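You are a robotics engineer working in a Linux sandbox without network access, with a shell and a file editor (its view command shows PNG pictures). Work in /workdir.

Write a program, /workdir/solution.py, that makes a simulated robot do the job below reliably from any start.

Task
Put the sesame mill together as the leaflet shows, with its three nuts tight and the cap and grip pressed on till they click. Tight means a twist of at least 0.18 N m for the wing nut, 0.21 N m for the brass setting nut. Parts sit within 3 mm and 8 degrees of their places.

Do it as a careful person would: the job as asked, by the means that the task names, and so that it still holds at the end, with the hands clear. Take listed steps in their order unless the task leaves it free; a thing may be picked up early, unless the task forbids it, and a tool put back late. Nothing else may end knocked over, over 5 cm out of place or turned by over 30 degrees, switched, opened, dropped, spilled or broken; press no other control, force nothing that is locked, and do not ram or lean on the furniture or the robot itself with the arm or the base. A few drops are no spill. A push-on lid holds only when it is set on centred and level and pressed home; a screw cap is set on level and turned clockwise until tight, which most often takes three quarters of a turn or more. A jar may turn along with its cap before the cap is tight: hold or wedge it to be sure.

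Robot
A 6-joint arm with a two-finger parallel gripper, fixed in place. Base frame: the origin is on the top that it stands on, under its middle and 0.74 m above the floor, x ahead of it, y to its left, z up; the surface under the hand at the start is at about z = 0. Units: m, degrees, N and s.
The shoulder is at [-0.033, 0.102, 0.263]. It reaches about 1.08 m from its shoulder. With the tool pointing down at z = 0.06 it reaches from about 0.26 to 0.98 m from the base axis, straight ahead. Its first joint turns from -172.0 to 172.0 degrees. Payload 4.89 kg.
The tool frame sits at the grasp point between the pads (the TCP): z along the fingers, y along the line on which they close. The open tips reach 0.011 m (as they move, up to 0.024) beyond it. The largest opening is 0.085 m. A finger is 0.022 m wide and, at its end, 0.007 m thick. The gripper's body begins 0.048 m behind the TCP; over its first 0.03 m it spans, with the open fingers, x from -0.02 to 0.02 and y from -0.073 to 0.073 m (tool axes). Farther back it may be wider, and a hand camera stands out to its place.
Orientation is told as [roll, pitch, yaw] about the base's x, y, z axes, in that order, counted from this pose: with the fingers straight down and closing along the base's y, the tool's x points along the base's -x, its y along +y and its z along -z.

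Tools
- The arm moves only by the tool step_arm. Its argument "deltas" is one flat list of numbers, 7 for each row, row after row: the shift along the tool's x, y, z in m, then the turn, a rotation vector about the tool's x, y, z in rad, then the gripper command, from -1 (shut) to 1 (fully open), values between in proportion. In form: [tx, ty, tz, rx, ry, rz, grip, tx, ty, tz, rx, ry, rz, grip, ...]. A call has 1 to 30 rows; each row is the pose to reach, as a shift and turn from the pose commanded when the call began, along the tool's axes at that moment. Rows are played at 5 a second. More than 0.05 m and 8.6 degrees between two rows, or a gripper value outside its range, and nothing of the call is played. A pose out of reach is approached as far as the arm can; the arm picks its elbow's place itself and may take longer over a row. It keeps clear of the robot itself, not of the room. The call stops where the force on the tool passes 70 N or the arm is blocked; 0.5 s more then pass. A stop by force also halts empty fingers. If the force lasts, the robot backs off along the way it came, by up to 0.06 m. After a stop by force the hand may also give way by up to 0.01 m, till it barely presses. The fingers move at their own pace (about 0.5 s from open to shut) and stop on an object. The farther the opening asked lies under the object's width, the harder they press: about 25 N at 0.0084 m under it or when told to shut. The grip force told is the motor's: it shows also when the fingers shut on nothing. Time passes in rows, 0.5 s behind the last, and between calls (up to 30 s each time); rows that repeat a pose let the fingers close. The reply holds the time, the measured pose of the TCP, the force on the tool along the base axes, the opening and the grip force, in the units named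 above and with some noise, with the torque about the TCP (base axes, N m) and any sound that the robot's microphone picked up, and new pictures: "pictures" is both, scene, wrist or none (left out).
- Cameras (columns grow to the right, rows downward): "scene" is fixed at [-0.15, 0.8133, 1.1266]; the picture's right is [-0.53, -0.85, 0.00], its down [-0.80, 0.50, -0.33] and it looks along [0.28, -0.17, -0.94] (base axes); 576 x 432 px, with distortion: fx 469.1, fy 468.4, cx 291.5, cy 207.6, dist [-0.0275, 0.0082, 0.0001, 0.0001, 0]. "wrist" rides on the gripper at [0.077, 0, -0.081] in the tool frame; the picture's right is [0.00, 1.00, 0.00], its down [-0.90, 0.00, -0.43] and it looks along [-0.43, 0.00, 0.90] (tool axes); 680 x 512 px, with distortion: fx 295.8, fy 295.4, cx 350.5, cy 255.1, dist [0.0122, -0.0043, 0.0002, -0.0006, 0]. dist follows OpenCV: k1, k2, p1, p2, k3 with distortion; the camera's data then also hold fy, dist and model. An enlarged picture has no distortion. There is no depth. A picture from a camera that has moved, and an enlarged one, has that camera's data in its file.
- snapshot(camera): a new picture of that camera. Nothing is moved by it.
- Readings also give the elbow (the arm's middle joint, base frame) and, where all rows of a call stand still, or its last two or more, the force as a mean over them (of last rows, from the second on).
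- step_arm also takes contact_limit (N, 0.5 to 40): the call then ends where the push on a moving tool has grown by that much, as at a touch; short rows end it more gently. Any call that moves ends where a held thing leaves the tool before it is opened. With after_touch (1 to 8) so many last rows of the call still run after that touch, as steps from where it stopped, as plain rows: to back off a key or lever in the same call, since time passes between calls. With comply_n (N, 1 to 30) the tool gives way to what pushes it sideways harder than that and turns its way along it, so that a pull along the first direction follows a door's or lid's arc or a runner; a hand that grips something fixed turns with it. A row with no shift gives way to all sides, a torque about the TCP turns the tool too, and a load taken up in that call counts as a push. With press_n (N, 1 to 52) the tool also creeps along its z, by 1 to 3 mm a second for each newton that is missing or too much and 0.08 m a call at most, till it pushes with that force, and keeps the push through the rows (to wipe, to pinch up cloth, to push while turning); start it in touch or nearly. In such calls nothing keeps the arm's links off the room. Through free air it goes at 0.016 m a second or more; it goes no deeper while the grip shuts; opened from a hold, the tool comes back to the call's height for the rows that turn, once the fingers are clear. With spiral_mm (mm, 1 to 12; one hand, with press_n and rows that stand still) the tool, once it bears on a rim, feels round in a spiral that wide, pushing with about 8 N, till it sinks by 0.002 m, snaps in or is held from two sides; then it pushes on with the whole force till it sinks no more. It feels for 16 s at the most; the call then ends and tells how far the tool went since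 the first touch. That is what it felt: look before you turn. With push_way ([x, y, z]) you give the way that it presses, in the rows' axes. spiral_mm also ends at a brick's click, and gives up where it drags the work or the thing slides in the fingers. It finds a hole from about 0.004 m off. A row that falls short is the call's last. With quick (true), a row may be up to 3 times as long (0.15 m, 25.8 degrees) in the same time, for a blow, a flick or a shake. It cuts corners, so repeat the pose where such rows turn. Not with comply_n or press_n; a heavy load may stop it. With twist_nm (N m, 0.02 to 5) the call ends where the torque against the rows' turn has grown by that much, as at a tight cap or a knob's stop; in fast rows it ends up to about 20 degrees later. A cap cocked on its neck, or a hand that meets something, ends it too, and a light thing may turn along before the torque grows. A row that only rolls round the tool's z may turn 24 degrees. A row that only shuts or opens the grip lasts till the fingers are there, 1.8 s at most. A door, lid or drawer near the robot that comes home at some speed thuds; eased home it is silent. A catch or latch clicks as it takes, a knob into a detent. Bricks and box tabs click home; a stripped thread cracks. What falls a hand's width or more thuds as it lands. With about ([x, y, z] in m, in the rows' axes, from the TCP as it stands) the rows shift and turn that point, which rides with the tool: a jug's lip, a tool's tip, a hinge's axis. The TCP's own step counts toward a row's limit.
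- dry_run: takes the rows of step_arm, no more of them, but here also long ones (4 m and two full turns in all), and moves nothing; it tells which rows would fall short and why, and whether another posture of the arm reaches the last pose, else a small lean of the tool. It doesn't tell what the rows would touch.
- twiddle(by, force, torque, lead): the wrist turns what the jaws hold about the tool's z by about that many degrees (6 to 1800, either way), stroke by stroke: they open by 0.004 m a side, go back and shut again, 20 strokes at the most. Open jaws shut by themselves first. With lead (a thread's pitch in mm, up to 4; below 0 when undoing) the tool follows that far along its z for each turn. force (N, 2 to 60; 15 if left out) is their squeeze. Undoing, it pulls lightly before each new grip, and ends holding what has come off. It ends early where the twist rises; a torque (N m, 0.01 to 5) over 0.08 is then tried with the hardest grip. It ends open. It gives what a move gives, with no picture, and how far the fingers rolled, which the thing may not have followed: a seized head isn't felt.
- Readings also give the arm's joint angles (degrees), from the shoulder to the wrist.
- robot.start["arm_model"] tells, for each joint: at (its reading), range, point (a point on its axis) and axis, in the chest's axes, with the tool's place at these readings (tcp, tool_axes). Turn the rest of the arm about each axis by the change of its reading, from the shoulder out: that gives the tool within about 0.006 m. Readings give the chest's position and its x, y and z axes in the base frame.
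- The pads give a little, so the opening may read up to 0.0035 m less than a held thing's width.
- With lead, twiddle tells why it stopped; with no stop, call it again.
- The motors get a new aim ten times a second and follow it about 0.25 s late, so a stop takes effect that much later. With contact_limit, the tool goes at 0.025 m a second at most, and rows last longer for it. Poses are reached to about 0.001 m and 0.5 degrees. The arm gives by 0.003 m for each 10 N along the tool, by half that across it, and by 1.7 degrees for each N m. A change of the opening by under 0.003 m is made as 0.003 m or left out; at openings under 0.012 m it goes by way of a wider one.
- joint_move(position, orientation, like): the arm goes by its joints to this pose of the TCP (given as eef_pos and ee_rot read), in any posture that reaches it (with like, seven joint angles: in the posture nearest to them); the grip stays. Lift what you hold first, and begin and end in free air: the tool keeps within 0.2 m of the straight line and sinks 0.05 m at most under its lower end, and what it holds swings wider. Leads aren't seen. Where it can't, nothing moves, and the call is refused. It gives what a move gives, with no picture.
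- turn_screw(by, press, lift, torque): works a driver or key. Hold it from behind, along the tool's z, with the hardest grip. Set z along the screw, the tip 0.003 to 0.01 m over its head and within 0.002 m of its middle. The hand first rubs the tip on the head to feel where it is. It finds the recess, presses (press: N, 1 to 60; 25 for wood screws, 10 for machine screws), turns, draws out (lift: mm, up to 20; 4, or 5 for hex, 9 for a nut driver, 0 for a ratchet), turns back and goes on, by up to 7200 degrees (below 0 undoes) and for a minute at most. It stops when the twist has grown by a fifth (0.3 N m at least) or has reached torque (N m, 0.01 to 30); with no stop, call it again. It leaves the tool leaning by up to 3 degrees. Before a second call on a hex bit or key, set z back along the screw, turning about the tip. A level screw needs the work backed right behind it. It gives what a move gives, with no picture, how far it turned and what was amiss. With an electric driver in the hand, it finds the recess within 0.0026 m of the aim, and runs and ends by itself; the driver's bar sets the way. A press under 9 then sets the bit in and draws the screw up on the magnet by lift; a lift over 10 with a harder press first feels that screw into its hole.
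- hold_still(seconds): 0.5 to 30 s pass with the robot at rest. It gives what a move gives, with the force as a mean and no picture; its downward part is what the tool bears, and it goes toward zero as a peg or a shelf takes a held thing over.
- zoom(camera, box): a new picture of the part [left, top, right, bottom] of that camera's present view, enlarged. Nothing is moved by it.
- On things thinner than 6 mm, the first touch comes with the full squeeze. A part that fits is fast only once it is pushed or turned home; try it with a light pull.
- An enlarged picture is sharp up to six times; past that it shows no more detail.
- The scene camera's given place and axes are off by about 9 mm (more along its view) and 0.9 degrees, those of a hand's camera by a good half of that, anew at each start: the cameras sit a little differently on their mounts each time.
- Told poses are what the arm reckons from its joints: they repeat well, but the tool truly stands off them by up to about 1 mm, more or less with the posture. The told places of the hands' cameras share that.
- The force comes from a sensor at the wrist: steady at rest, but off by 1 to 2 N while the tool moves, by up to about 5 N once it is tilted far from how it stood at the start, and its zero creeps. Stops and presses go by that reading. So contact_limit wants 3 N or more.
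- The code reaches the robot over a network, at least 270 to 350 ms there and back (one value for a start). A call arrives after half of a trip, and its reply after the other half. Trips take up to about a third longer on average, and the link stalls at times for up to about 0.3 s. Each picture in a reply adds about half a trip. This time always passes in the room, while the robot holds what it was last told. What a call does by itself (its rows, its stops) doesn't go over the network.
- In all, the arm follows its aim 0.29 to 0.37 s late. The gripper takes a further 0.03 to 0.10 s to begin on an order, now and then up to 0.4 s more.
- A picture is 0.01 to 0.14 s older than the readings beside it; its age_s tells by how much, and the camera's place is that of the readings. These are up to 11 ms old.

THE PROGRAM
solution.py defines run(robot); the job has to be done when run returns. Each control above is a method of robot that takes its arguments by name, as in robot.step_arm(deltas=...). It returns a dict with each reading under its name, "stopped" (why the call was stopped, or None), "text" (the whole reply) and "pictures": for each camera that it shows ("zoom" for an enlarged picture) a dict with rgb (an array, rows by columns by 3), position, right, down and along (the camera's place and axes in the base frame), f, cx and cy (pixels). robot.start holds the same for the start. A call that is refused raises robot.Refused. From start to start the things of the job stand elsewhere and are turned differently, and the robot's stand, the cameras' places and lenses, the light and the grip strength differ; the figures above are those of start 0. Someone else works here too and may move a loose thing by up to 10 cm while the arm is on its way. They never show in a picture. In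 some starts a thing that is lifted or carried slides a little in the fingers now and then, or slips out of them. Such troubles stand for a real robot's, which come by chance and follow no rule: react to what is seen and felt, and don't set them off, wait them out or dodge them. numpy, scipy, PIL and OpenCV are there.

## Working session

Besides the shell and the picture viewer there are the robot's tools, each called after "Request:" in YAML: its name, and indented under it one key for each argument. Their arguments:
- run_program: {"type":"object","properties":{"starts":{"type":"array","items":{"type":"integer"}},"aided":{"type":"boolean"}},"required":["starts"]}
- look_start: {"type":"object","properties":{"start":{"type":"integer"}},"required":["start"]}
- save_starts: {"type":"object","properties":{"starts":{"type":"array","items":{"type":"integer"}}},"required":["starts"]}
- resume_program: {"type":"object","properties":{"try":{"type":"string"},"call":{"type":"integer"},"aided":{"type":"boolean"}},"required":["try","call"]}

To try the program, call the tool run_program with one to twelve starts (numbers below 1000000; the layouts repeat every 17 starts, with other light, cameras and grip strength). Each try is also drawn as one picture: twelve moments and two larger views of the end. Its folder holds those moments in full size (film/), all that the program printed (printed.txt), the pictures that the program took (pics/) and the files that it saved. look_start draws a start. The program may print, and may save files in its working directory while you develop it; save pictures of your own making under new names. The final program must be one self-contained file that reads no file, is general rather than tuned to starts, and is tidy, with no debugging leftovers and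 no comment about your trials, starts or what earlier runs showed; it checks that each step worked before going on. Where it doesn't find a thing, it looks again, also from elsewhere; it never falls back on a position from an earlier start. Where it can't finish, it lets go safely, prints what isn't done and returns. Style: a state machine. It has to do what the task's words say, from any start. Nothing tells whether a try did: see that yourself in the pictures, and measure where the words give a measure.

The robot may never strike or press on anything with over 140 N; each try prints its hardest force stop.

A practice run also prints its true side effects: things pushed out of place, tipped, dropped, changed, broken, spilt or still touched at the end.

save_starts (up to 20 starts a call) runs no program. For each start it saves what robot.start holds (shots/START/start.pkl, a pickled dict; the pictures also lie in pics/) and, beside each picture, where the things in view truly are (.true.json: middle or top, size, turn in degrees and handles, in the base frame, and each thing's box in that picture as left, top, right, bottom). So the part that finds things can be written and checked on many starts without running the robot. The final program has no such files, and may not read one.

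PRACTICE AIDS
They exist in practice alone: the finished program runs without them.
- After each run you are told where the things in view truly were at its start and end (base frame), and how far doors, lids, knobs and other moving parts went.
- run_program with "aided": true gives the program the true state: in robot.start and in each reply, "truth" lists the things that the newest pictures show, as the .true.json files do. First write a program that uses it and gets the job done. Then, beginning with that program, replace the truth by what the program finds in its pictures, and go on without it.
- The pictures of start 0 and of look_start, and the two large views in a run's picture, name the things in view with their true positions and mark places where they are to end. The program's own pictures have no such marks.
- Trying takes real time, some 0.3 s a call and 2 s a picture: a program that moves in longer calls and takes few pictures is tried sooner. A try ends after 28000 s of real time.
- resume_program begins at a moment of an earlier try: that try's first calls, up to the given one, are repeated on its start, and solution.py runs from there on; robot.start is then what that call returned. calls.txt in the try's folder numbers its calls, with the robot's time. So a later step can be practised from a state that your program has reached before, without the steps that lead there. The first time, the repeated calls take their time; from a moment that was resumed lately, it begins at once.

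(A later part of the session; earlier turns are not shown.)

```bash
cd /workdir; ls; cat build.sh; wc -l src/*; cat src/a_geom.py
```

```text
__pycache__
ba.py
build.sh
cal.py
core.py
dev_survey.py
fit0.py
lib0.py
mont.py
pics
rect.py
runs
shots
solution.py
src
start0
tmp
#!/bin/bash
# usage: build.sh [extra dev files]
cd /workdir; cat src/[a-e]_*.py > core.py; cat core.py "$@" > solution.py; python3 -m py_compile solution.py
  327 src/a_geom.py
  240 src/b_vision.py
  134 src/c_arm.py
  100 src/d_scene.py
  801 total
"""Puts the sesame mill together as its leaflet shows.

Lengths are in mm and angles in degrees. A pose is a 4 x 4 matrix in the robot's base frame.
"""
from functools import cached_property

import cv2
import numpy as np
from scipy.optimize import least_squares
from scipy.spatial.transform import Rotation

# ---------------------------------------------------------------- poses

UP = np.array([0.0, 0.0, 1.0])
FINGERS_DOWN = np.diag([-1.0, 1.0, -1.0, 1.0])


def shift(x=0.0, y=0.0, z=0.0):
    pose = np.eye(4)
    pose[:3, 3] = x, y, z
    return pose


def turn(x=0.0, y=0.0, z=0.0):
    """The pose turned by this rotation vector."""
    pose = np.eye(4)
    pose[:3, :3] = cv2.Rodrigues(np.radians([x, y, z], dtype=float))[0]
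    return pose


def upright(x, y, z=0.0, yaw=0.0):
    return shift(x, y, z) @ turn(z=yaw)


def inverse(pose):
    back = np.eye(4)
    back[:3, :3] = pose[:3, :3].T
    back[:3, 3] = -pose[:3, :3].T @ pose[:3, 3]
    return back


def carry(pose, points):
    return np.asarray(points, float) @ pose[:3, :3].T + pose[:3, 3]


def turn_vector(pose):
    return np.degrees(Rotation.from_matrix(pose[:3, :3]).as_rotvec())


def yaw_of(pose):
    return np.degrees(np.arctan2(pose[1, 0], pose[0, 0]))


def tilt_of(pose):
    return np.degrees(np.arccos(np.clip(pose[2, 2], -1, 1)))


def wrap(angle, period=360.0):
    return (angle + period / 2) % period - period / 2


def heading(angle):
    return np.array([np.cos(np.radians(angle)), np.sin(np.radians(angle)), 0.0])


def bearing(vector):
    return np.degrees(np.arctan2(vector[1], vector[0]))


def length(vector):
    return np.linalg.norm(vector, axis=-1)


def apart(one, other):
    """Level distance between two poses."""
    return length(one[:2, 3] - other[:2, 3])


# ---------------------------------------------------------------- shapes

def oblong(x0, x1, y0, y1):
    return [(x0, y0), (x1, y0), (x1, y1), (x0, y1)]


def hexagon(across_flats):
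    return [tuple(heading(30 + 60 * k)[:2] * across_flats / np.sqrt(3)) for k in range(6)]


class Shape:
    """A thing's solid, and the edges that show in a picture of it, in its own frame (z up from its foot).

    period is the turn about z after which it looks the same; 0 for a round thing.
    """

    def __init__(self, pitch, period=0):
        self.pitch, self.period = pitch, period
        self.points, self.tangents = np.zeros((0, 3)), np.zeros((0, 3))
        self.lathes, self.blocks, self.walls = [], [], []

    def _add(self, points, tangents):
        self.points, self.tangents = np.vstack([self.points, points]), np.vstack([self.tangents, tangents])
        return self

    def ring(self, radius, z, at=(0, 0), span=(0, 360)):
        count = max(int(np.radians(span[1] - span[0]) * radius / self.pitch), int((span[1] - span[0]) / 30), 2)
        angle = np.radians(span[0] + (np.arange(count) + 0.5) * (span[1] - span[0]) / count)
        cos, sin = np.cos(angle), np.sin(angle)
        return self._add(np.c_[at[0] + radius * cos, at[1] + radius * sin, z + 0 * cos], np.c_[-sin, cos, 0 * cos])

    def line(self, start, end):
        start, span = np.array(start, float), np.subtract(end, start)
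        count = max(round(length(span) / self.pitch), 2)
        along = (np.arange(count)[:, None] + 0.5) / count
        return self._add(start + span * along, np.tile(span / length(span), (count, 1)))

    def outline(self, corners, z):
        for start, end in zip(corners, corners[1:] + corners[:1]):
            self.line((*start, z), (*end, z))
        return self

    def lathe(self, profile, at=(0, 0), bore=0.0, silhouette=True):
        """A turned solid; profile lists (radius, z) from the foot up, bore is a radius or such a list."""
        radii, heights = np.array(profile, float).T
        bores = np.array([(bore, 0)] if np.isscalar(bore) else bore, float).T
        self.lathes.append((np.array(at, float), radii, heights, bores))
        for (r0, z0), (r1, z1) in zip(profile, profile[1:]):
            if silhouette and z1 - z0 > 1:
                count = max(round((z1 - z0) / self.pitch), 2)
                for part in (np.arange(count) + 0.5) / count:
                    self.walls.append((*at, r0 + (r1 - r0) * part, z0 + (z1 - z0) * part, (r1 - r0) / (z1 - z0)))
        return self

    def block(self, x0, x1, y0, y1, z0, z1):
        self.blocks.append((np.array([x0 + x1, y0 + y1, z0 + z1]) / 2, np.abs([x1 - x0, y1 - y0, z1 - z0]) / 2))
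        return self

    def contains(self, points, skin=0.0):
        """Which points lie in the solid, at least skin under its surface."""
        inside = np.zeros(points.shape[:-1], bool)
        z = points[..., 2]
        for at, radii, heights, bores in self.lathes:
            radius = np.hypot(points[..., 0] - at[0], points[..., 1] - at[1])
            bore = np.interp(z, bores[1], bores[0])
            inside |= ((z > heights[0] + skin) & (z < heights[-1] - skin)
                       & (radius < np.interp(z, heights, radii) - skin) & ((radius > bore + skin) | (bore == 0)))
        for middle, half in self.blocks:
            inside |= (np.abs(points - middle) < half - skin).all(-1)
        return inside

    def edges(self, eye):
        """Points and directions of the fixed edges, and of the round walls' outlines as seen from eye."""
        if not self.walls:
            return self.points, self.tangents
        x, y, radius, z, slope = np.array(self.walls).T
        cos = (radius + slope * (eye[2] - z)) / np.maximum(np.hypot(eye[0] - x, eye[1] - y), 1e-6)
        shown = np.abs(cos) < 0.95
        points, tangents = [self.points], [self.tangents]
        for side in (-1, 1):
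            angle = np.arctan2(eye[1] - y, eye[0] - x) + side * np.arccos(np.clip(cos, -1, 1))
            points.append(np.c_[x + radius * np.cos(angle), y + radius * np.sin(angle), z][shown])
            tangents.append(np.c_[slope * np.cos(angle), slope * np.sin(angle), np.ones_like(z)][shown])
        return np.vstack(points), np.vstack(tangents)

    @cached_property
    def bounds(self):
        corners = [middle + side * half for middle, half in self.blocks for side in (-1, 1)]
        for at, radii, heights, _ in self.lathes:
            corners += [(*(at - radii.max()), heights[0]), (*(at + radii.max()), heights[-1])]
        return np.min(corners, 0), np.max(corners, 0)

    @cached_property
    def cloud(self):
        """Points all over the surface, for measuring clearances."""
        points = []
        for at, radii, heights, _ in self.lathes:
            for z in np.linspace(heights[0], heights[-1], int((heights[-1] - heights[0]) / 6) + 2):
                radius = np.interp(z, heights, radii)
                angles = np.linspace(0, 360, max(int(1.3 * radius), 8), endpoint=False)
                points += [heading(angle) * radius + (*at, z) for angle in angles]
        for middle, half in self.blocks:
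            axes = [np.linspace(-size, size, int(size / 3) + 2) for size in half]
            grid = np.stack(np.meshgrid(*axes), -1).reshape(-1, 3)
            points += list(grid[(np.abs(grid) > half - 1e-6).any(1)] + middle)
        return np.array(points)

    def distance(self, points):
        """Least distance from the points to the blocks of this shape; below 0 inside one."""
        least = np.inf
        for middle, half in self.blocks:
            out = np.abs(points - middle) - half
            least = np.min(length(np.maximum(out, 0)) + np.minimum(out.max(1), 0), initial=least)
        return least


# The mill's frame lies on the table under the axle; the drawer goes in along +x.
PLATE_TOP, DECK_TOP, STUD_TOP, AXLE_TOP = 8.0, 54.0, 90.0, 168.5
STUD_OFFSET, CRANK_THROW = 64.0, 72.0


def mill_shape():
    shape = Shape(3.0, 360)
    shape.block(-49.5, 58, -82, 82, 46, DECK_TOP).block(-120, 64, -60, 60, 0, PLATE_TOP)
    shape.lathe([(4, DECK_TOP), (4, AXLE_TOP)], silhouette=False).ring(3.1, AXLE_TOP)
    shape.line((-49.3, -64, 53.6), (-49.3, 64, 53.6)).line((57.8, -64, 53.6), (57.8, 64, 53.6))
    shape.line((-119.8, -58, 7.7), (-119.8, 58, 7.7))
    for side in (-1, 1):
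        shape.block(-48, 56, 27 * side, 42 * side, PLATE_TOP, 46)
        shape.lathe([(3, DECK_TOP), (3, STUD_TOP)], at=(0, STUD_OFFSET * side), silhouette=False)
        shape.ring(4.75, 53.4, at=(0, 19 * side)).ring(2.2, STUD_TOP, at=(0, STUD_OFFSET * side))
        shape.line((-32, 81.9 * side, 53.6), (40, 81.9 * side, 53.6))
        shape.line((-118, 59.8 * side, 7.7), (-55, 59.8 * side, 7.7))
    return shape


def ring_shape(radius, bore, height, pitch=1.2):
    shape = Shape(pitch).lathe([(radius, 0), (radius, height)], bore=bore)
    return shape.ring(radius - 0.2, height - 0.1).ring(bore + 0.5, height - 0.2).ring(radius - 0.1, 0.1)


def drawer_shape():
    """Its frame lies under the middle of the box, with the handle toward -x."""
    shape = Shape(2.5, 360).block(-48, 48, -26, 26, 0, 4).block(-72, -48, -7, 7, 10, 31)
    for side in (-1, 1):
        shape.block(-48, 48, 22 * side, 26 * side, 0, 34).block(44 * side, 48 * side, -26, 26, 0, 34)
        shape.line((-45, 25.6 * side, 33.4), (45, 25.6 * side, 33.4))
        shape.line((-41, 22.2 * side, 33.4), (41, 22.2 * side, 33.4))
        shape.line((47.6 * side, -23, 33.4), (47.6 * side, 23, 33.4))
        shape.line((44.2 * side, -19, 33.4), (44.2 * side, 19, 33.4))
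        shape.line((-70, 6.7 * side, 30.5), (-50, 6.7 * side, 30.5))
        shape.line((-46, 25.8 * side, 0.3), (46, 25.8 * side, 0.3))
    return shape.line((-71.6, -5, 30.5), (-71.6, 5, 30.5))


def disc_shape():
    """Its flats face along y."""
    shape = Shape(1.8, 180).lathe([(25, 0), (25, 11.8)], bore=8.7, silhouette=False).ring(8.9, 11.8)
    for side in (-1, 1):
        shape.block(20 * side, 26 * side, -10, 10, 0, 11.8)
        shape.ring(27.8, 11.8, span=(90 + 90 * side - 60, 90 + 90 * side + 60))
        shape.line((-12, 24.9 * side, 11.8), (12, 24.9 * side, 11.8))
        for angle in (54, 126):
            shape.line(heading(angle) * 11 * side + 11.8 * UP, heading(angle) * 26 * side + 11.8 * UP)
    return shape


def runner_shape():
    """Two flats of its hexagon face along x."""
    shape = Shape(1.6, 60).lathe([(28, 0), (28, 12)]).lathe([(10, 12), (10, 54)])
    shape.lathe([(7, 54), (7, 67)], bore=4.4, silhouette=False)
    shape.ring(27.8, 11.9).ring(9.8, 53.9).ring(4.7, 66.9).outline(hexagon(13.7), 66.9)
    for k in range(6):
        shape.ring(3.7, 11.9, at=heading(60 * k)[:2] * 15)
    return shape


def housing_shape():
    """Its ears lie along x."""
    shape = Shape(2.5, 180).lathe([(35, 0), (35, 31)], bore=[(30, 26), (18, 26.1)])
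    shape.lathe([(22, 31), (22, 44)], bore=18).ring(21.8, 43.9).ring(18.2, 43.9).ring(34.8, 30.8)
    for side in (-1, 1):
        shape.block(35 * side, 75 * side, -11, 11, 0, 8).ring(3.8, 7.8, at=(STUD_OFFSET * side, 0))
        shape.line((74.8 * side, -5, 7.8), (74.8 * side, 5, 7.8))
        for edge in (-10.8, 10.8):
            shape.line((37 * side, edge, 7.8), (68 * side, edge, 7.8))
    return shape


def wing_nut_shape():
    """Its wings lie along x."""
    shape = Shape(0.9, 180).lathe([(7, 0), (7, 11)], bore=3.3).ring(6.8, 11).ring(3.9, 11)
    for side in (-1, 1):
        shape.block(6 * side, 12 * side, -1.7, 1.7, 3, 11).block(11 * side, 17 * side, -1.7, 1.7, 9, 19)
        shape.outline(oblong(11.4 * side, 16.2 * side, -1.5, 1.5), 19)
        for edge in (-1.6, 1.6):
            shape.line((7.2 * side, edge, 11.6), (11.2 * side, edge, 18.6))
    return shape


def hopper_shape():
    shape = Shape(3.0).lathe([(25.5, 0), (25.5, 12), (45, 32)], bore=[(22.7, 12), (42, 32)], silhouette=False)
    return shape.ring(45, 32).ring(42, 32).ring(22.7, 12)


def crank_shape():
    """Its frame lies under the hub, with the arm along +x."""
    end = (CRANK_THROW, 0)
    shape = Shape(1.6, 360).lathe([(14, 0), (14, 12)], bore=8).block(13, 63, -7, 7, 2, 10)
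    shape.lathe([(10.5, 0), (10.5, 12)], at=end).lathe([(3.8, 12), (3.8, 24)], at=end, silhouette=False)
    shape.ring(13.8, 11.9).ring(10.3, 11.9, at=end).outline(hexagon(15.3), 11.9)
    return shape.line((15, -6.6, 9.6), (61, -6.6, 9.6)).line((15, 6.6, 9.6), (61, 6.6, 9.6))


def cap_shape():
    return Shape(1.0).lathe([(8, 0), (8, 9), (7.4, 13.5), (4, 16)]).ring(4, 16).ring(7.9, 9).ring(7.9, 0.1)


def grip_shape():
    shape = Shape(1.5).lathe([(11, 0), (11, 11), (13.5, 22), (13.5, 28), (10, 34)])
    return shape.ring(10, 34).ring(13.5, 25).ring(10.9, 0.1)


MILL = mill_shape()
SHAPES = {
    'drawer': drawer_shape(), 'bush': ring_shape(8, 4.3, 13), 'disc': disc_shape(), 'runner': runner_shape(),
    'housing': housing_shape(), 'spacer': ring_shape(8, 3.3, 12), 'wing nut': wing_nut_shape(),
    'hopper': hopper_shape(), 'crank': crank_shape(), 'collar': ring_shape(11, 4.4, 8),
    'nut': ring_shape(15.9, 4.4, 14, 1.8), 'cap': cap_shape(), 'grip': grip_shape()}


def tip_reach(gap):
    """How far the fingertips stand beyond the TCP at this opening."""
    return np.sqrt(57.15 ** 2 - (gap / 2 - 6) ** 2) - 32.85


def hand_shape(gap, whole=True):
    """The fingers at this opening in the tool frame; whole adds the body, the camera and the wrist."""
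    shape, tip, half = Shape(3.0), tip_reach(gap), gap / 2
    for side in (-1, 1):
        shape.block(-11, 11, half * side, (half + 7.5) * side, tip - 38, tip)
        shape.block(-11, 11, half * side, (half + 14) * side, tip - 38, tip - 12)
        shape.block(-19, 19, half * side, (half + 31) * side, tip - 62, tip - 36)
        shape.block(-20, 20, 8 * side, (63 + gap / 8.5) * side, -95, -40)
    if whole:
        shape.block(-38, 38, -38, 38, -150, -55).block(-62, 0, -22, 22, -150, -85)
        shape.block(38, 102, -24, 24, -125, -62).block(-55, 55, -55, 55, -300, -150)
    return shape
```

```bash
cd /workdir; cat src/b_vision.py src/c_arm.py
```

```text
# ---------------------------------------------------------------- seeing

CAMERA_MOUNT = shift(76.9, 0, -81.8) @ turn(y=-25.47) @ turn(z=90)
CAMERA_SIZE, CAMERA_CENTRE, CAMERA_FOCAL = np.array([680, 512]), np.array([350.5, 255.1]), 295.8


def camera_pose(picture):
    pose = shift(*np.multiply(picture['position'], 1000))
    axes = np.array([picture['right'], picture['down'], picture['along']], float).T
    pose[:3, :3] = Rotation.from_matrix(axes).as_matrix()
    return pose


class View:
    """A picture from the hand's camera, with the pose of the tool and the opening at that moment."""

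    def __init__(self, picture, tool_position, gap, mount):
        self.rgb, self.gap, self.mount = picture['rgb'], gap, mount
        self.focal, self.centre = picture['f'], np.array([picture['cx'], picture['cy']])
        self.tool = camera_pose(picture) @ inverse(CAMERA_MOUNT)
        self.tool[:3, 3] = tool_position
        self.size = np.array(self.rgb.shape[1::-1])
        self.image = cv2.GaussianBlur(np.log(self.rgb.astype(np.float32) + 20), (0, 0), 0.8)
        self._fields = {}

    @property
    def camera(self):
        return self.tool @ self.mount

    @cached_property
    def clear(self):
        """1 where the picture is not covered by the fingers."""
        clear = np.ones(self.rgb.shape[:2], np.float32)
        signs = np.array([(x, y, z) for x in (-1, 1) for y in (-1, 1) for z in (-1, 1)])
        for middle, half in hand_shape(self.gap, whole=False).blocks:
            corners = self.project(carry(self.tool, middle + signs * (half + 1.5))).clip(-5000, 5000)
            cv2.fillConvexPoly(clear, cv2.convexHull(corners.astype(np.int32)), 0.0)
        return clear

    def project(self, points, mount=None):
        local = carry(inverse(self.tool @ (self.mount if mount is None else mount)), points)
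        return local[..., :2] / np.maximum(local[..., 2:], 1.0) * self.focal + self.centre

    def scale(self, point):
        """Pixels to the mm at this point."""
        return self.focal / max(carry(inverse(self.camera), point)[2], 20.0)

    def frames(self, pixels, border=3):
        return ((pixels > border) & (pixels < self.size - 1 - border)).all(-1)

    def hidden(self, points, solids):
        """Which points lie out of the picture, or behind the fingers or one of the (shape, pose) solids."""
        rays = self.camera[:3, 3] - points
        steps = np.r_[np.arange(1, 12), np.arange(12, 40, 2), np.arange(40, 260, 4)]
        steps = np.minimum(steps[None, :], 0.9 * length(rays)[:, None])
        samples = points[:, None] + (rays / length(rays)[:, None])[:, None] * steps[..., None]
        hidden = ~self.frames(self.project(points))
        for shape, pose in [(hand_shape(self.gap, whole=False), self.tool), *solids]:
            local = carry(inverse(pose), samples)
            low, high = shape.bounds
            near = ((local > low) & (local < high)).all(-1)
            inside = np.zeros_like(near)
            inside[near] = shape.contains(local[near], 0.45)
            hidden |= inside.any(1)
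        return hidden

    def edges(self, shape, pose, solids=()):
        """The shape's edge points that show here (own frame), and their unit normals in the picture."""
        points, tangents = shape.edges(carry(inverse(pose), self.camera[:3, 3]))
        shown = ~self.hidden(carry(pose, points), [(shape, pose), *solids])
        points, tangents = points[shown], tangents[shown]
        along = self.project(carry(pose, points + 0.1 * tangents)) - self.project(carry(pose, points))
        return points, along[:, ::-1] * (-1, 1) / (length(along)[:, None] + 1e-9)

    def field(self, blur):
        blur = round(max(blur, 0.5) * 2) / 2
        if blur not in self._fields:
            self._fields[blur] = edge_field(self.image, blur)
        return self._fields[blur]

    def nearest_edges(self, pixels, normals, reach):
        """For each pixel the best edge within reach along its normal: how far off it is, and its strength."""
        offsets = np.arange(-np.ceil(reach) - 1.5, np.ceil(reach) + 1.6, 0.5)
        along = normals[:, ::-1] * (-1, 1)
        grid = (pixels[:, None, None] + normals[:, None, None] * offsets[None, :, None, None]
                + along[:, None, None] * np.array([-1.5, 0, 1.5])[None, None, :, None])
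        grid = grid.reshape(len(pixels), -1, 2).astype(np.float32)
        values = cv2.remap(self.image, grid[..., 0], grid[..., 1], cv2.INTER_CUBIC, borderMode=cv2.BORDER_REPLICATE)
        values = values.reshape(len(pixels), len(offsets), 3, 3).mean(2)
        slope = length(values[:, 2:] - values[:, :-2])
        before, here, after, offsets = slope[:, :-2], slope[:, 1:-1], slope[:, 2:], offsets[2:-2]
        peaks = np.where((here >= before) & (here > after), here, 0)
        best = np.argmax(np.sqrt(peaks) * np.exp(-0.8 * (offsets / reach) ** 2), 1)
        rows = np.arange(len(pixels))
        a, b, c = before[rows, best], here[rows, best], after[rows, best]
        return offsets[best] + np.clip(0.25 * (a - c) / np.minimum(a - 2 * b + c, -1e-9), -0.5, 0.5), peaks[rows, best]

    def colours(self, points):
        pixels = np.round(self.project(points)).astype(int).clip(0, self.size - 1)
        return self.rgb[pixels[:, 1], pixels[:, 0]].astype(float)


def edge_field(image, blur):
    """For each pixel, how surely an edge runs there, times the cosine and sine of twice its normal's angle."""
    dx = cv2.Sobel(image, cv2.CV_32F, 1, 0, scale=1 / 8)
    dy = cv2.Sobel(image, cv2.CV_32F, 0, 1, scale=1 / 8)
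    xx, yy, xy = (np.einsum('ijk,ijk->ij', a, b) for a, b in ((dx, dx), (dy, dy), (dx, dy)))
    field = np.dstack([xx - yy, 2 * xy]) / (xx + yy + 0.05 ** 2)[..., None]
    return cv2.GaussianBlur(field, (0, 0), blur)


def doubled(normals):
    return np.c_[normals[:, 0] ** 2 - normals[:, 1] ** 2, 2 * normals[:, 0] * normals[:, 1]]


def scan(views, shape, pose, reach, turns=(0,), solids=(), axes=None):
    """The pose whose edges match best on a grid of shifts along two axes (level ones if left out) and of turns."""
    axes = np.eye(3)[:2] if axes is None else np.array(axes)
    step = max(reach / 16, 0.4)
    grid = np.arange(-reach, reach + step / 2, step)
    shifts = np.stack(np.meshgrid(grid, grid), -1).reshape(-1, 2) @ axes
    best, best_score = pose, -np.inf
    for angle in turns:
        turned, total, count = pose @ turn(z=angle), np.zeros(len(shifts)), 0
        for view in views:
            points, normals = view.edges(shape, turned, solids)
            pixels = view.project(carry(turned, points)[None] + shifts[:, None]).astype(np.float32)
            if len(points):
                field = view.field(0.6 * step * view.scale(pose[:3, 3]))
                found = cv2.remap(field, pixels[..., 0], pixels[..., 1], cv2.INTER_LINEAR)
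                total, count = total + np.einsum('ijk,jk->i', found, doubled(normals)), count + len(points)
        if total.max() / max(count, 30) > best_score:
            best, best_score = shift(*shifts[total.argmax()]) @ turned, total.max() / max(count, 30)
    return best


def refine(views, shape, model, leeway, reaches=(1.5, 0.8, 0.5), solids=()):
    """Fits a model's numbers to the shape's edges, and tells the share of edge points that then lie on an edge.

    model(numbers) gives the shape's pose and the camera's mount (None: as it is); the numbers start at 0
    and are expected to stay within their leeway.
    """
    numbers, leeway, share = np.zeros(len(leeway)), np.array(leeway, float), 0.0
    for reach in reaches:
        pose, mount = model(numbers)
        pairs, expected = [], 0
        for view in views:
            points, normals = view.edges(shape, pose, solids)
            if len(points):
                pixels, scale = view.project(carry(pose, points), mount), view.scale(pose[:3, 3])
                offsets, strength = view.nearest_edges(pixels, normals, max(reach * scale, 1.5))
                good, spread = strength > 0.025, max(reach * scale / 3, 0.5)
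                targets = pixels + normals * offsets[:, None]
                pairs.append((view, points[good], targets[good], normals[good] / spread))
                expected += len(points)
        if sum(len(pair[1]) for pair in pairs) < 12:
            return numbers, 0.0

        def misses(trial):
            pose, mount = model(trial)
            return np.concatenate([((view.project(carry(pose, points), mount) - targets) * normals).sum(1)
                                   for view, points, targets, normals in pairs])

        def residuals(trial):
            miss = misses(trial)
            return np.r_[np.sign(miss) * np.sqrt(np.log1p(miss ** 2)), trial / leeway]

        numbers = least_squares(residuals, numbers, max_nfev=12, xtol=1e-4, ftol=1e-4).x
        share = np.sum(np.abs(misses(numbers)) < 1.8) / expected
    return numbers, share


def fit_upright(views, shape, pose, reach=0.0, turns=(0,), solids=(), rise=0.01):
    """Where an upright thing stands near pose, and how well it matches there."""
    if reach:
        pose = scan(views, shape, pose, reach, turns, solids)

    def model(n):
        return shift(*n[:3]) @ pose @ turn(z=n[3]), None

    numbers, share = refine(views, shape, model, (3, 3, rise, 10 if shape.period else 0.01), solids=solids)
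    return model(numbers)[0], share


class Plan:
    """Pictures laid onto level planes, on a grid in the frame of origin, to search for a shape's level edges."""

    def __init__(self, views, origin, x_range, y_range, cell=1.0):
        self.views, self.origin, self.cell = views, origin, cell
        self.xs, self.ys = np.arange(*x_range, cell), np.arange(*y_range, cell)
        self._layers = {}

    def warp(self, view, image, z):
        lens = np.array([[view.focal, 0, view.centre[0]], [0, view.focal, view.centre[1]], [0, 0, 1]])
        grid = np.array([[self.cell, 0, self.xs[0]], [0, self.cell, self.ys[0]], [0, 0, z], [0, 0, 1]])
        mapping = lens @ (inverse(view.camera) @ self.origin)[:3] @ grid
        return cv2.warpPerspective(image, mapping, (len(self.xs), len(self.ys)),
                                   flags=cv2.INTER_LINEAR | cv2.WARP_INVERSE_MAP)

    def layer(self, z):
        """The edge field at this height, as a mean over the pictures that show each cell."""
        if z not in self._layers:
            total, count = 0.0, 0.0
            for view in self.views:
                shown = cv2.erode(self.warp(view, view.clear, z), np.ones((5, 5))) > 0.99
                total = total + edge_field(self.warp(view, view.image, z), 0.7) * shown[..., None]
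                count = count + shown
            self._layers[z] = total / np.maximum(count, 1)[..., None].astype(np.float32)
        return self._layers[z]

    def matches(self, shape, count, mask=None):
        """The poses where the shape's level edges match best, among the cells of mask."""
        level = (np.abs(shape.tangents[:, 2]) < 0.01) & (shape.points[:, 2] > 2)
        points, tangents = shape.points[level], shape.tangents[level]
        radius = length(points[:, :2]).max()
        half = int(radius / self.cell) + 2
        steps = int(np.ceil(np.radians(shape.period) * radius / (3 * self.cell))) or 1
        heights = np.round(points[:, 2])
        best = np.full((len(self.ys), len(self.xs)), -1.0, np.float32)
        best_yaw = np.zeros_like(best)
        layers = {z: np.pad(self.layer(z), ((half, half), (half, half), (0, 0))) for z in set(heights)}
        for yaw in np.arange(steps) * shape.period / steps:
            cells = np.round(carry(turn(z=yaw), points)[:, :2] / self.cell).astype(int) + half
            weights = (-doubled(carry(turn(z=yaw), tangents)) / len(points)).astype(np.float32)
            score = np.zeros((*best.shape, 2), np.float32)
            for (x, y), z, weight in zip(cells, heights, weights):
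                score += layers[z][y:y + best.shape[0], x:x + best.shape[1]] * weight
            score = score.sum(2)
            best_yaw[score > best] = yaw
            best = np.maximum(best, score)
        if mask is not None:
            best[~mask] = -1
        found = []
        while len(found) < count and best.max() > 0.05:
            y, x = np.unravel_index(best.argmax(), best.shape)
            found.append((self.origin @ upright(self.xs[x], self.ys[y], 0, best_yaw[y, x]), float(best[y, x])))
            cv2.circle(best, (int(x), int(y)), int(10 / self.cell), -1.0, -1)
        return found


# ---------------------------------------------------------------- moving

FIRST_AXIS, SHOULDER_HEIGHT, WRIST_OFFSET = np.array([60.0, 0, 0]), 263.0, 133.7
WRIST_TO_TCP, WRIST_LINK, ARM_REACH = 242.0, 100.0, 817.0
FULL_OPENING, ROLL_LIMIT, TRAVEL_HEIGHT = 85.0, 168.0, 250.0


class Setback(Exception):
    """A step did not go as it should."""


def posture(tool):
    """For a pose of the tool: the first joint, the last joint and the distance from shoulder to wrist."""
    wrist = tool[:3, 3] - WRIST_TO_TCP * tool[:3, 2] - FIRST_AXIS
    first = bearing(wrist) - np.degrees(np.arcsin(min(WRIST_OFFSET / length(wrist[:2]), 1)))
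    across = heading(first + 90)
    outward = np.cross(tool[:3, 2], across)
    outward /= length(outward) + 1e-9
    stretch = length(wrist - WRIST_LINK * outward - WRIST_OFFSET * across - SHOULDER_HEIGHT * UP)
    return first, np.degrees(np.arctan2(tool[:3, 1] @ outward, -tool[:3, 0] @ outward)), stretch


def reachable(tool, spare=0.0):
    _, roll, stretch = posture(tool)
    wrist = tool[:3, 3] - WRIST_TO_TCP * tool[:3, 2] - FIRST_AXIS
    return abs(roll) < ROLL_LIMIT and stretch < ARM_REACH - 12 - spare and length(wrist[:2]) > 205


def hand_at(position, yaw, lean=0.0, toward=0.0):
    """The tool with its fingers down, or leaning so that they point toward that bearing."""
    return shift(*position) @ turn(*(heading(toward - 90) * lean)) @ turn(z=yaw) @ FINGERS_DOWN


class Arm:
    """The robot's controls, with the commanded pose kept track of."""

    def __init__(self, robot):
        self.robot, self.mount = robot, CAMERA_MOUNT
        self._read(robot.start)
        self.aim, self.opening = self.pose, self.gap

    def _read(self, reply):
        self.reply, self.stopped = reply, reply['stopped']
        self.pose = shift(*np.multiply(reply['eef_pos'], 1000))
        self.pose[:3, :3] = Rotation.from_euler('xyz', reply['ee_rot'], degrees=True).as_matrix()
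        self.pose = self.pose @ FINGERS_DOWN
        self.gap = reply['finger_gap'] * 1000
        self.force, self.torque = np.array(reply['contact_force']), np.array(reply['torque'])

    def play(self, poses, openings=None, **options):
        """One call through these poses; tells whether it ran to its end."""
        openings = [self.opening] * len(poses) if openings is None else openings
        deltas = []
        for pose, opening in zip(poses, openings):
            step = inverse(self.aim) @ pose
            deltas += [*step[:3, 3] / 1000, *np.radians(turn_vector(step)),
                       np.clip(2 * opening / FULL_OPENING - 1, -1, 1)]
        self._read(self.robot.step_arm(deltas=[float(value) for value in deltas], **options))
        self.opening = openings[-1]
        ended = self.stopped is None and 'out of reach' not in self.reply['text']
        self.aim = poses[-1] if ended and 'press_n' not in options else self.pose
        return ended

    def route(self, start, goal, step):
        """Poses on the straight way to goal; the wrist rolls the way round that its joint allows."""
        swing = np.cross(start[:3, 2], goal[:3, 2])
        swing *= np.degrees(np.arctan2(length(swing), start[:3, 2] @ goal[:3, 2])) / (length(swing) + 1e-12)
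        (first0, roll0, _), (first1, roll1, _) = posture(start), posture(goal)
        expected = roll1 - roll0 - wrap(first1 - first0)
        roll = expected + wrap(yaw_of(inverse(turn(*swing) @ start) @ goal) - expected)
        way = goal[:3, 3] - start[:3, 3]
        only_rolls = length(way) < 0.01 and length(swing) < 0.01
        turning = np.hypot(roll, length(swing)) / (20 if only_rolls else 8)
        count = int(np.ceil(max(length(way) / step, turning, 1)))
        origin = shift(*-start[:3, 3]) @ start
        return [shift(*(start[:3, 3] + way * part)) @ turn(*(swing * part)) @ origin @ turn(z=roll * part)
                for part in np.arange(1, count + 1) / count]

    def move(self, *goals, opening=None, step=45.0, rest=0, **options):
        """Goes through the goals on straight lines; tells whether it got there."""
        poses, start = [], self.aim
        for goal in goals:
            poses, start = poses + self.route(start, goal, step), goal
        poses += [start] * rest
        if opening is not None:
            self.opening = opening
        while poses:
            count = 1
            while count < min(len(poses), 30) and length(turn_vector(inverse(self.aim) @ poses[count])) < 170:
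                count += 1
            if not self.play(poses[:count], **options):
                return False
            poses = poses[count:]
        return True

    def go(self, *goals, **options):
        """A move through free air."""
        if not self.move(*goals, **options):
            raise Setback('the arm was stopped on its way: ' + str(self.stopped or 'out of reach'))
        miss = inverse(self.aim) @ self.pose
        if length(miss[:3, 3]) > 2.5 or length(turn_vector(miss)) > 1.0:
            self.wait()
            self.aim = self.pose

    def align(self, goal, tolerance=0.35):
        """Goes on correcting until the measured pose is level with goal within tolerance."""
        for _ in range(4):
            miss = goal[:3, 3] - self.pose[:3, 3]
            twist = turn_vector(goal @ inverse(self.pose))
            if length(miss[:2]) < tolerance and abs(miss[2]) < 1.0 and length(twist) < 0.4:
                return
            gain = 1.0 if length(miss) > 1.0 else 0.8
            aim = turn(*(twist if length(twist) > 0.25 else 0 * twist)) @ shift(*-self.aim[:3, 3]) @ self.aim
            self.go(shift(*(self.aim[:3, 3] + gain * miss)) @ aim, step=10, rest=1)

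    def wait(self, seconds=0.5):
        self._read(self.robot.hold_still(seconds=seconds))

    def set_opening(self, opening):
        self.play([self.aim] * 2, [opening] * 2)

    def look(self, point=None, radius=None):
        """A picture of what lies within radius of point; of the camera's whole field if they are left out."""
        low, high = np.zeros(2), CAMERA_SIZE
        if point is not None:
            local = carry(inverse(self.pose @ self.mount), point)
            depth = max(local[2], 30.0)
            half = np.minimum(max(CAMERA_FOCAL * radius / depth, 43) * CAMERA_SIZE / CAMERA_SIZE[1], CAMERA_SIZE / 2)
            middle = np.clip(local[:2] / depth * CAMERA_FOCAL + CAMERA_CENTRE, half, CAMERA_SIZE - half)
            low, high = middle - half, middle + half
        reply = self.robot.zoom(camera='wrist', box=[int(value) for value in (*low, *high)])
        return View(reply['pictures']['zoom'], self.pose[:3, 3], self.gap, self.mount)
```

```bash
cd /workdir; cat src/d_scene.py dev_survey.py mont.py; ls runs runs/009_start5 runs/009_start5/pics; cat runs/009_start5/printed.txt
```

```text
# ---------------------------------------------------------------- the bench

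def green_spots(rgb, camera, focal, centre):
    """Where on the table the large green patches of a picture lie, the largest first."""
    red, green, blue = cv2.split(cv2.GaussianBlur(rgb, (0, 0), 1).astype(np.float32) + 4)
    mask = ((green > 1.3 * red) & (green > 1.03 * blue)).astype(np.uint8)
    _, _, stats, middles = cv2.connectedComponentsWithStats(cv2.morphologyEx(mask, cv2.MORPH_OPEN, np.ones((3, 3))))
    spots = []
    for area, middle in sorted(zip(stats[1:, cv2.CC_STAT_AREA], map(tuple, middles[1:])), reverse=True):
        ray = camera[:3, :3] @ (*((middle - centre) / focal), 1)
        depth = (35 - camera[2, 3]) / min(ray[2], -1e-3)
        spot = camera[:3, 3] + depth * ray
        if area * (depth / focal) ** 2 > 2500 and 250 < length(spot[:2]) < 1000:
            spots.append(spot)
    return spots


def calibrate(views, mill):
    """The mill's pose and the camera's true mount, from pictures of the mill at different turns of the wrist."""
    marks = np.array([(x, y, DECK_TOP) for x in (-45, 55) for y in (-80, 80)])
    pixels = [view.project(carry(fit_upright([view], MILL, mill, 24, (-3, 0, 3), rise=5)[0], marks)) for view in views]
    leeway = np.array([20, 20, 1, 5, 6, 6, 6, 1, 1, 1])

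    def model(n):
        return shift(*n[:3]) @ mill @ turn(z=n[3]), CAMERA_MOUNT @ shift(*n[4:7]) @ turn(*n[7:])

    def residuals(n):
        pose, mount = model(n)
        return np.r_[np.ravel([view.project(carry(pose, marks), mount) - seen for view, seen in zip(views, pixels)]),
                     n / leeway]

    rough = least_squares(residuals, np.zeros(10), loss='soft_l1', f_scale=2).x
    for view in views:
        view.mount = model(rough)[1]
    numbers, share = refine(views, MILL, lambda n: model(rough + n), leeway, (2.5, 1.5, 0.8, 0.6))
    return *model(rough + numbers), share


class Bench:
    """What is known of where things are, and the looking that finds it out."""

    def __init__(self, arm):
        self.arm, self.mill = arm, None

    def rise(self, height=TRAVEL_HEIGHT):
        """The commanded pose, raised to this height if it is lower."""
        return shift(z=max(height - self.arm.aim[2, 3], 0)) @ self.arm.aim

    def look_down(self, point, yaw, height, radius=None):
        """A picture of a place on the table from high above it, or from as near there as the arm gets."""
        position = np.array([*point[:2], height])
        inward = -heading(bearing(position - FIRST_AXIS)) * np.sign(length((position - FIRST_AXIS)[:2]) - 400)
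        for _ in range(60):
            if posture(hand_at(position, yaw))[2] < ARM_REACH - 40 and length((position - FIRST_AXIS)[:2]) > 260:
                break
            position += 10 * inward
        while not reachable(hand_at(position, yaw)):
            yaw += 20
        self.arm.go(self.rise(), hand_at(position, yaw), opening=FULL_OPENING, rest=2)
        return self.arm.look(None if radius is None else point, radius)

    def mill_guesses(self):
        """Places where the mill may be: what the fixed camera shows first, then all round the robot."""
        picture = self.arm.robot.snapshot(camera='scene')['pictures']['scene']
        yield from green_spots(picture['rgb'], camera_pose(picture), picture['f'],
                               np.array([picture['cx'], picture['cy']]))[:3]
        for angle in (0, 35, -35, 70, -70):
            self.arm.go(self.rise(380))
            view = self.look_down(heading(bearing(self.arm.pose[:3, 3]) + angle) * 550, 0, 380)
            yield from green_spots(view.rgb, view.camera, view.focal, view.centre)[:2]

    def find_mill(self):
        for guess in self.mill_guesses():
            self.arm.go(self.rise(340))
            view = self.look_down(guess, bearing(guess) - 60, 340, 230)
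            plan = Plan([view], shift(*guess[:2]), (-260, 260), (-260, 260), 2.0)
            for pose, _ in plan.matches(MILL, 2):
                pose, share = fit_upright([view], MILL, pose, 6, (-2, 0, 2), rise=8)
                if share > 0.5 and self.measure_mill(shift(z=-pose[2, 3]) @ pose):
                    return
        raise Setback('the mill is not to be seen')

    def measure_mill(self, mill):
        middle, views = carry(mill, (-15, 0, 60)), []
        above = carry(mill, (0, 0, 235))
        straight = posture(hand_at(above, 0))[0]
        stands = [hand_at(above, straight + angle) for angle in (135, 45, -45, -135)]
        stands.append(hand_at(carry(mill, (-110, 0, 230)), yaw_of(mill), 25, yaw_of(mill)))
        for stand in stands:
            self.arm.go(stand, rest=3)
            views.append(self.arm.look(middle, 100))
        self.mill, self.arm.mount, share = calibrate(views, mill)
        return share > 0.6

    def survey(self, yaw=0.0):
        """Pictures of the whole table round the mill."""
        places = [(-150, -300), (70, -300), (70, -100), (70, 100), (70, 300), (-150, 300), (-150, 100), (-150, -100)]
        return [self.look_down(carry(self.mill, (*place, 0)), yaw_of(self.mill) + yaw, 300, 165) for place in places]

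import pickle, time
def vdump(v): return dict(rgb=v.rgb,gap=v.gap,mount=v.mount,focal=v.focal,centre=v.centre,tool=v.tool)
def run(robot):
    try: print('read', len(open('/workdir/build.sh').read()))
    except Exception as e: print('noread', e)
    arm=Arm(robot); b=Bench(arm); log=[]; truth={}
    look=arm.look
    def lk(*a,**k):
        v=look(*a,**k); log.append(v); return v
    arm.look=lk
    z=robot.zoom
    class Rb:
        def __getattr__(s,n): return getattr(robot,n)
        def zoom(s,**k):
            r=z(**k)
            for t in r.get('truth') or []: truth[(t['name'],tuple(t['centre']))]=t
            return r
    arm.robot=Rb()
    global calibrate
    cal=calibrate
    def c2(v,m):
        t=time.process_time(); r=cal(v,m); d=inverse(CAMERA_MOUNT)@r[1]
        print('mill',r[0][:3,3].round(2),round(yaw_of(r[0]),2),'mount',d[:3,3].round(2),turn_vector(d).round(2),'share',round(r[2],2),'cpu',round(time.process_time()-t,1)); return r
    calibrate=c2
    try:
        b.find_mill(); n=len(log); b.survey()
    finally:
        calibrate=cal
        pickle.dump(dict(views=[vdump(v) for v in log],mill=b.mill,mount=arm.mount,truth=list(truth.values())),open('survey.pkl','wb'))
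import cv2,numpy as np
def montage(ims,path,cols=3,size=(680,512),labels=None):
    out=[]
    for i,im in enumerate(ims):
        im=cv2.resize(im,size,interpolation=cv2.INTER_AREA).copy()
        if labels: cv2.putText(im,str(labels[i]),(5,20),0,0.6,(255,255,0),2)
        out.append(im)
    while len(out)%cols: out.append(out[0]*0)
    cv2.imwrite(path,np.vstack([np.hstack(out[i:i+cols]) for i in range(0,len(out),cols)]))
runs:
002_start2
003_start5
004_start5
005_start5
006_start5
008_start22
009_start10
009_start12
009_start5
009_start8

runs/009_start5:
calls.txt
film
film.png
pics
printed.txt
solution.py
survey.pkl

runs/009_start5/pics:
000_scene.json
000_scene.png
000_wrist.json
000_wrist.png
001_scene.json
001_scene.png
004_zoom.json
004_zoom.png
008_zoom.json
008_zoom.png
011_zoom.json
011_zoom.png
013_zoom.json
013_zoom.png
016_zoom.json
016_zoom.png
018_zoom.json
018_zoom.png
read 157
mill [2.5061e+02 5.9947e+02 5.3000e-01] 0.57 mount [-4.27 -1.17  2.93] [-0.69 -0.23 -0.64] share 0.75 cpu 0.6
Traceback (most recent call last):
  File "solution.py", line 827, in run
    b.find_mill(); n=len(log); b.survey()
                               ~~~~~~~~^^
  File "solution.py", line 800, in survey
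    return [self.look_down(carry(self.mill, (*place, 0)), yaw_of(self.mill) + yaw, 300, 165) for place in places]
            ~~~~~~~~~~~~~~^^^^^^^^^^^^^^^^^^^^^^^^^^^^^^^^^^^^^^^^^^^^^^^^^^^^^^^^^^^^^^^^^^
  File "solution.py", line 761, in look_down
    self.arm.go(self.rise(), hand_at(position, yaw), opening=FULL_OPENING, rest=2)
    ~~~~~~~~~~~^^^^^^^^^^^^^^^^^^^^^^^^^^^^^^^^^^^^^^^^^^^^^^^^^^^^^^^^^^^^^^^^^^^
  File "solution.py", line 667, in go
    raise Setback('the arm was stopped on its way: ' + str(self.stopped or 'out of reach'))
<run_path>.Setback: the arm was stopped on its way: out of reach
```

```bash
cd /workdir; cat runs/009_start5/calls.txt | cut -c1-400; ls start0 start0/pics; python3 - <<'E'
import pickle
d=pickle.load(open('shots/0/start.pkl','rb'))
print(d.keys()); print(d['arm_model']); print(d['text'])
E
```

```text
1 0.2 s snapshot
2 1.5 s step_arm
3 4.1 s step_arm
4 4.4 s zoom
5 30.0 s step_arm
6 32.2 s step_arm
7 32.5 s zoom
8 35.2 s step_arm
9 35.5 s zoom
10 38.2 s step_arm
11 38.6 s zoom
12 41.3 s step_arm
13 41.6 s zoom
14 45.4 s step_arm
15 45.7 s zoom
16 48.9 s step_arm
start0:
pics

start0/pics:
000_scene.json
000_scene.png
000_wrist.json
000_wrist.png
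dict_keys(['stopped', 'text', 'time', 'eef_pos', 'ee_rot', 'contact_force', 'torque', 'finger_gap', 'gripper_force', 'joint angles', 'elbow', 'chest position', 'chest axes', 'pictures', 'arm_model'])
{'at': [42.23, -12.11, 0.0, 119.33, 107.24, 89.99, 42.09], 'range': [[-170.0, 170.0], [-95.0, 112.0], [0.0, 0.0], [2.0, 164.0], [-66.0, 273.0], [-170.0, 170.0], [-175.0, 175.0]], 'point': [[0.06, 0.0, 0.0], [-0.0327, 0.1022, 0.0], [-0.0327, 0.1022, 0.0], [-0.0107, -0.0547, 0.4156], [0.2665, 0.1969, 0.2995], [0.1812, 0.291, 0.2995], [0.2552, 0.3582, 0.1996]], 'axis': [[0.0, 0.0, 1.0], [-0.6721, 0.7405, 0.0], [0.0, 0.0, 0.0], [-0.6721, 0.7405, 0.0], [0.6721, -0.7405, 0.0], [-0.7405, -0.6721, -0.0004], [0.0002, 0.0004, -1.0]], 'slides': [False, False, False, False, False, False, False], 'tcp': [0.2553, 0.3583, 0.0575], 'tool_axes': [[-1.0, -0.0025, -0.0002], [-0.0024, 1.0, 0.0004], [0.0002, 0.0004, -1.0]]}
time: 0.0
eef_pos: [0.2553, 0.3583, 0.3205]
ee_rot: [0.0, 0.0, 0.1]
contact_force: [0.0, 0.0, 0.0]
torque: [0.0, 0.0, 0.0]
finger_gap: 0.0853
gripper_force: 0.0
joint angles: [42.2, -12.1, 0.0, 119.3, 107.2, 90.0, 42.1]
elbow: [-0.0111, -0.0549, 0.6789]
chest position: [-0.0, 0.0001, 0.2629]
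chest axes: [[1.0, -0.0004, 0.0], [0.0004, 1.0, 0.0], [0.0, 0.0, 1.0]]
```

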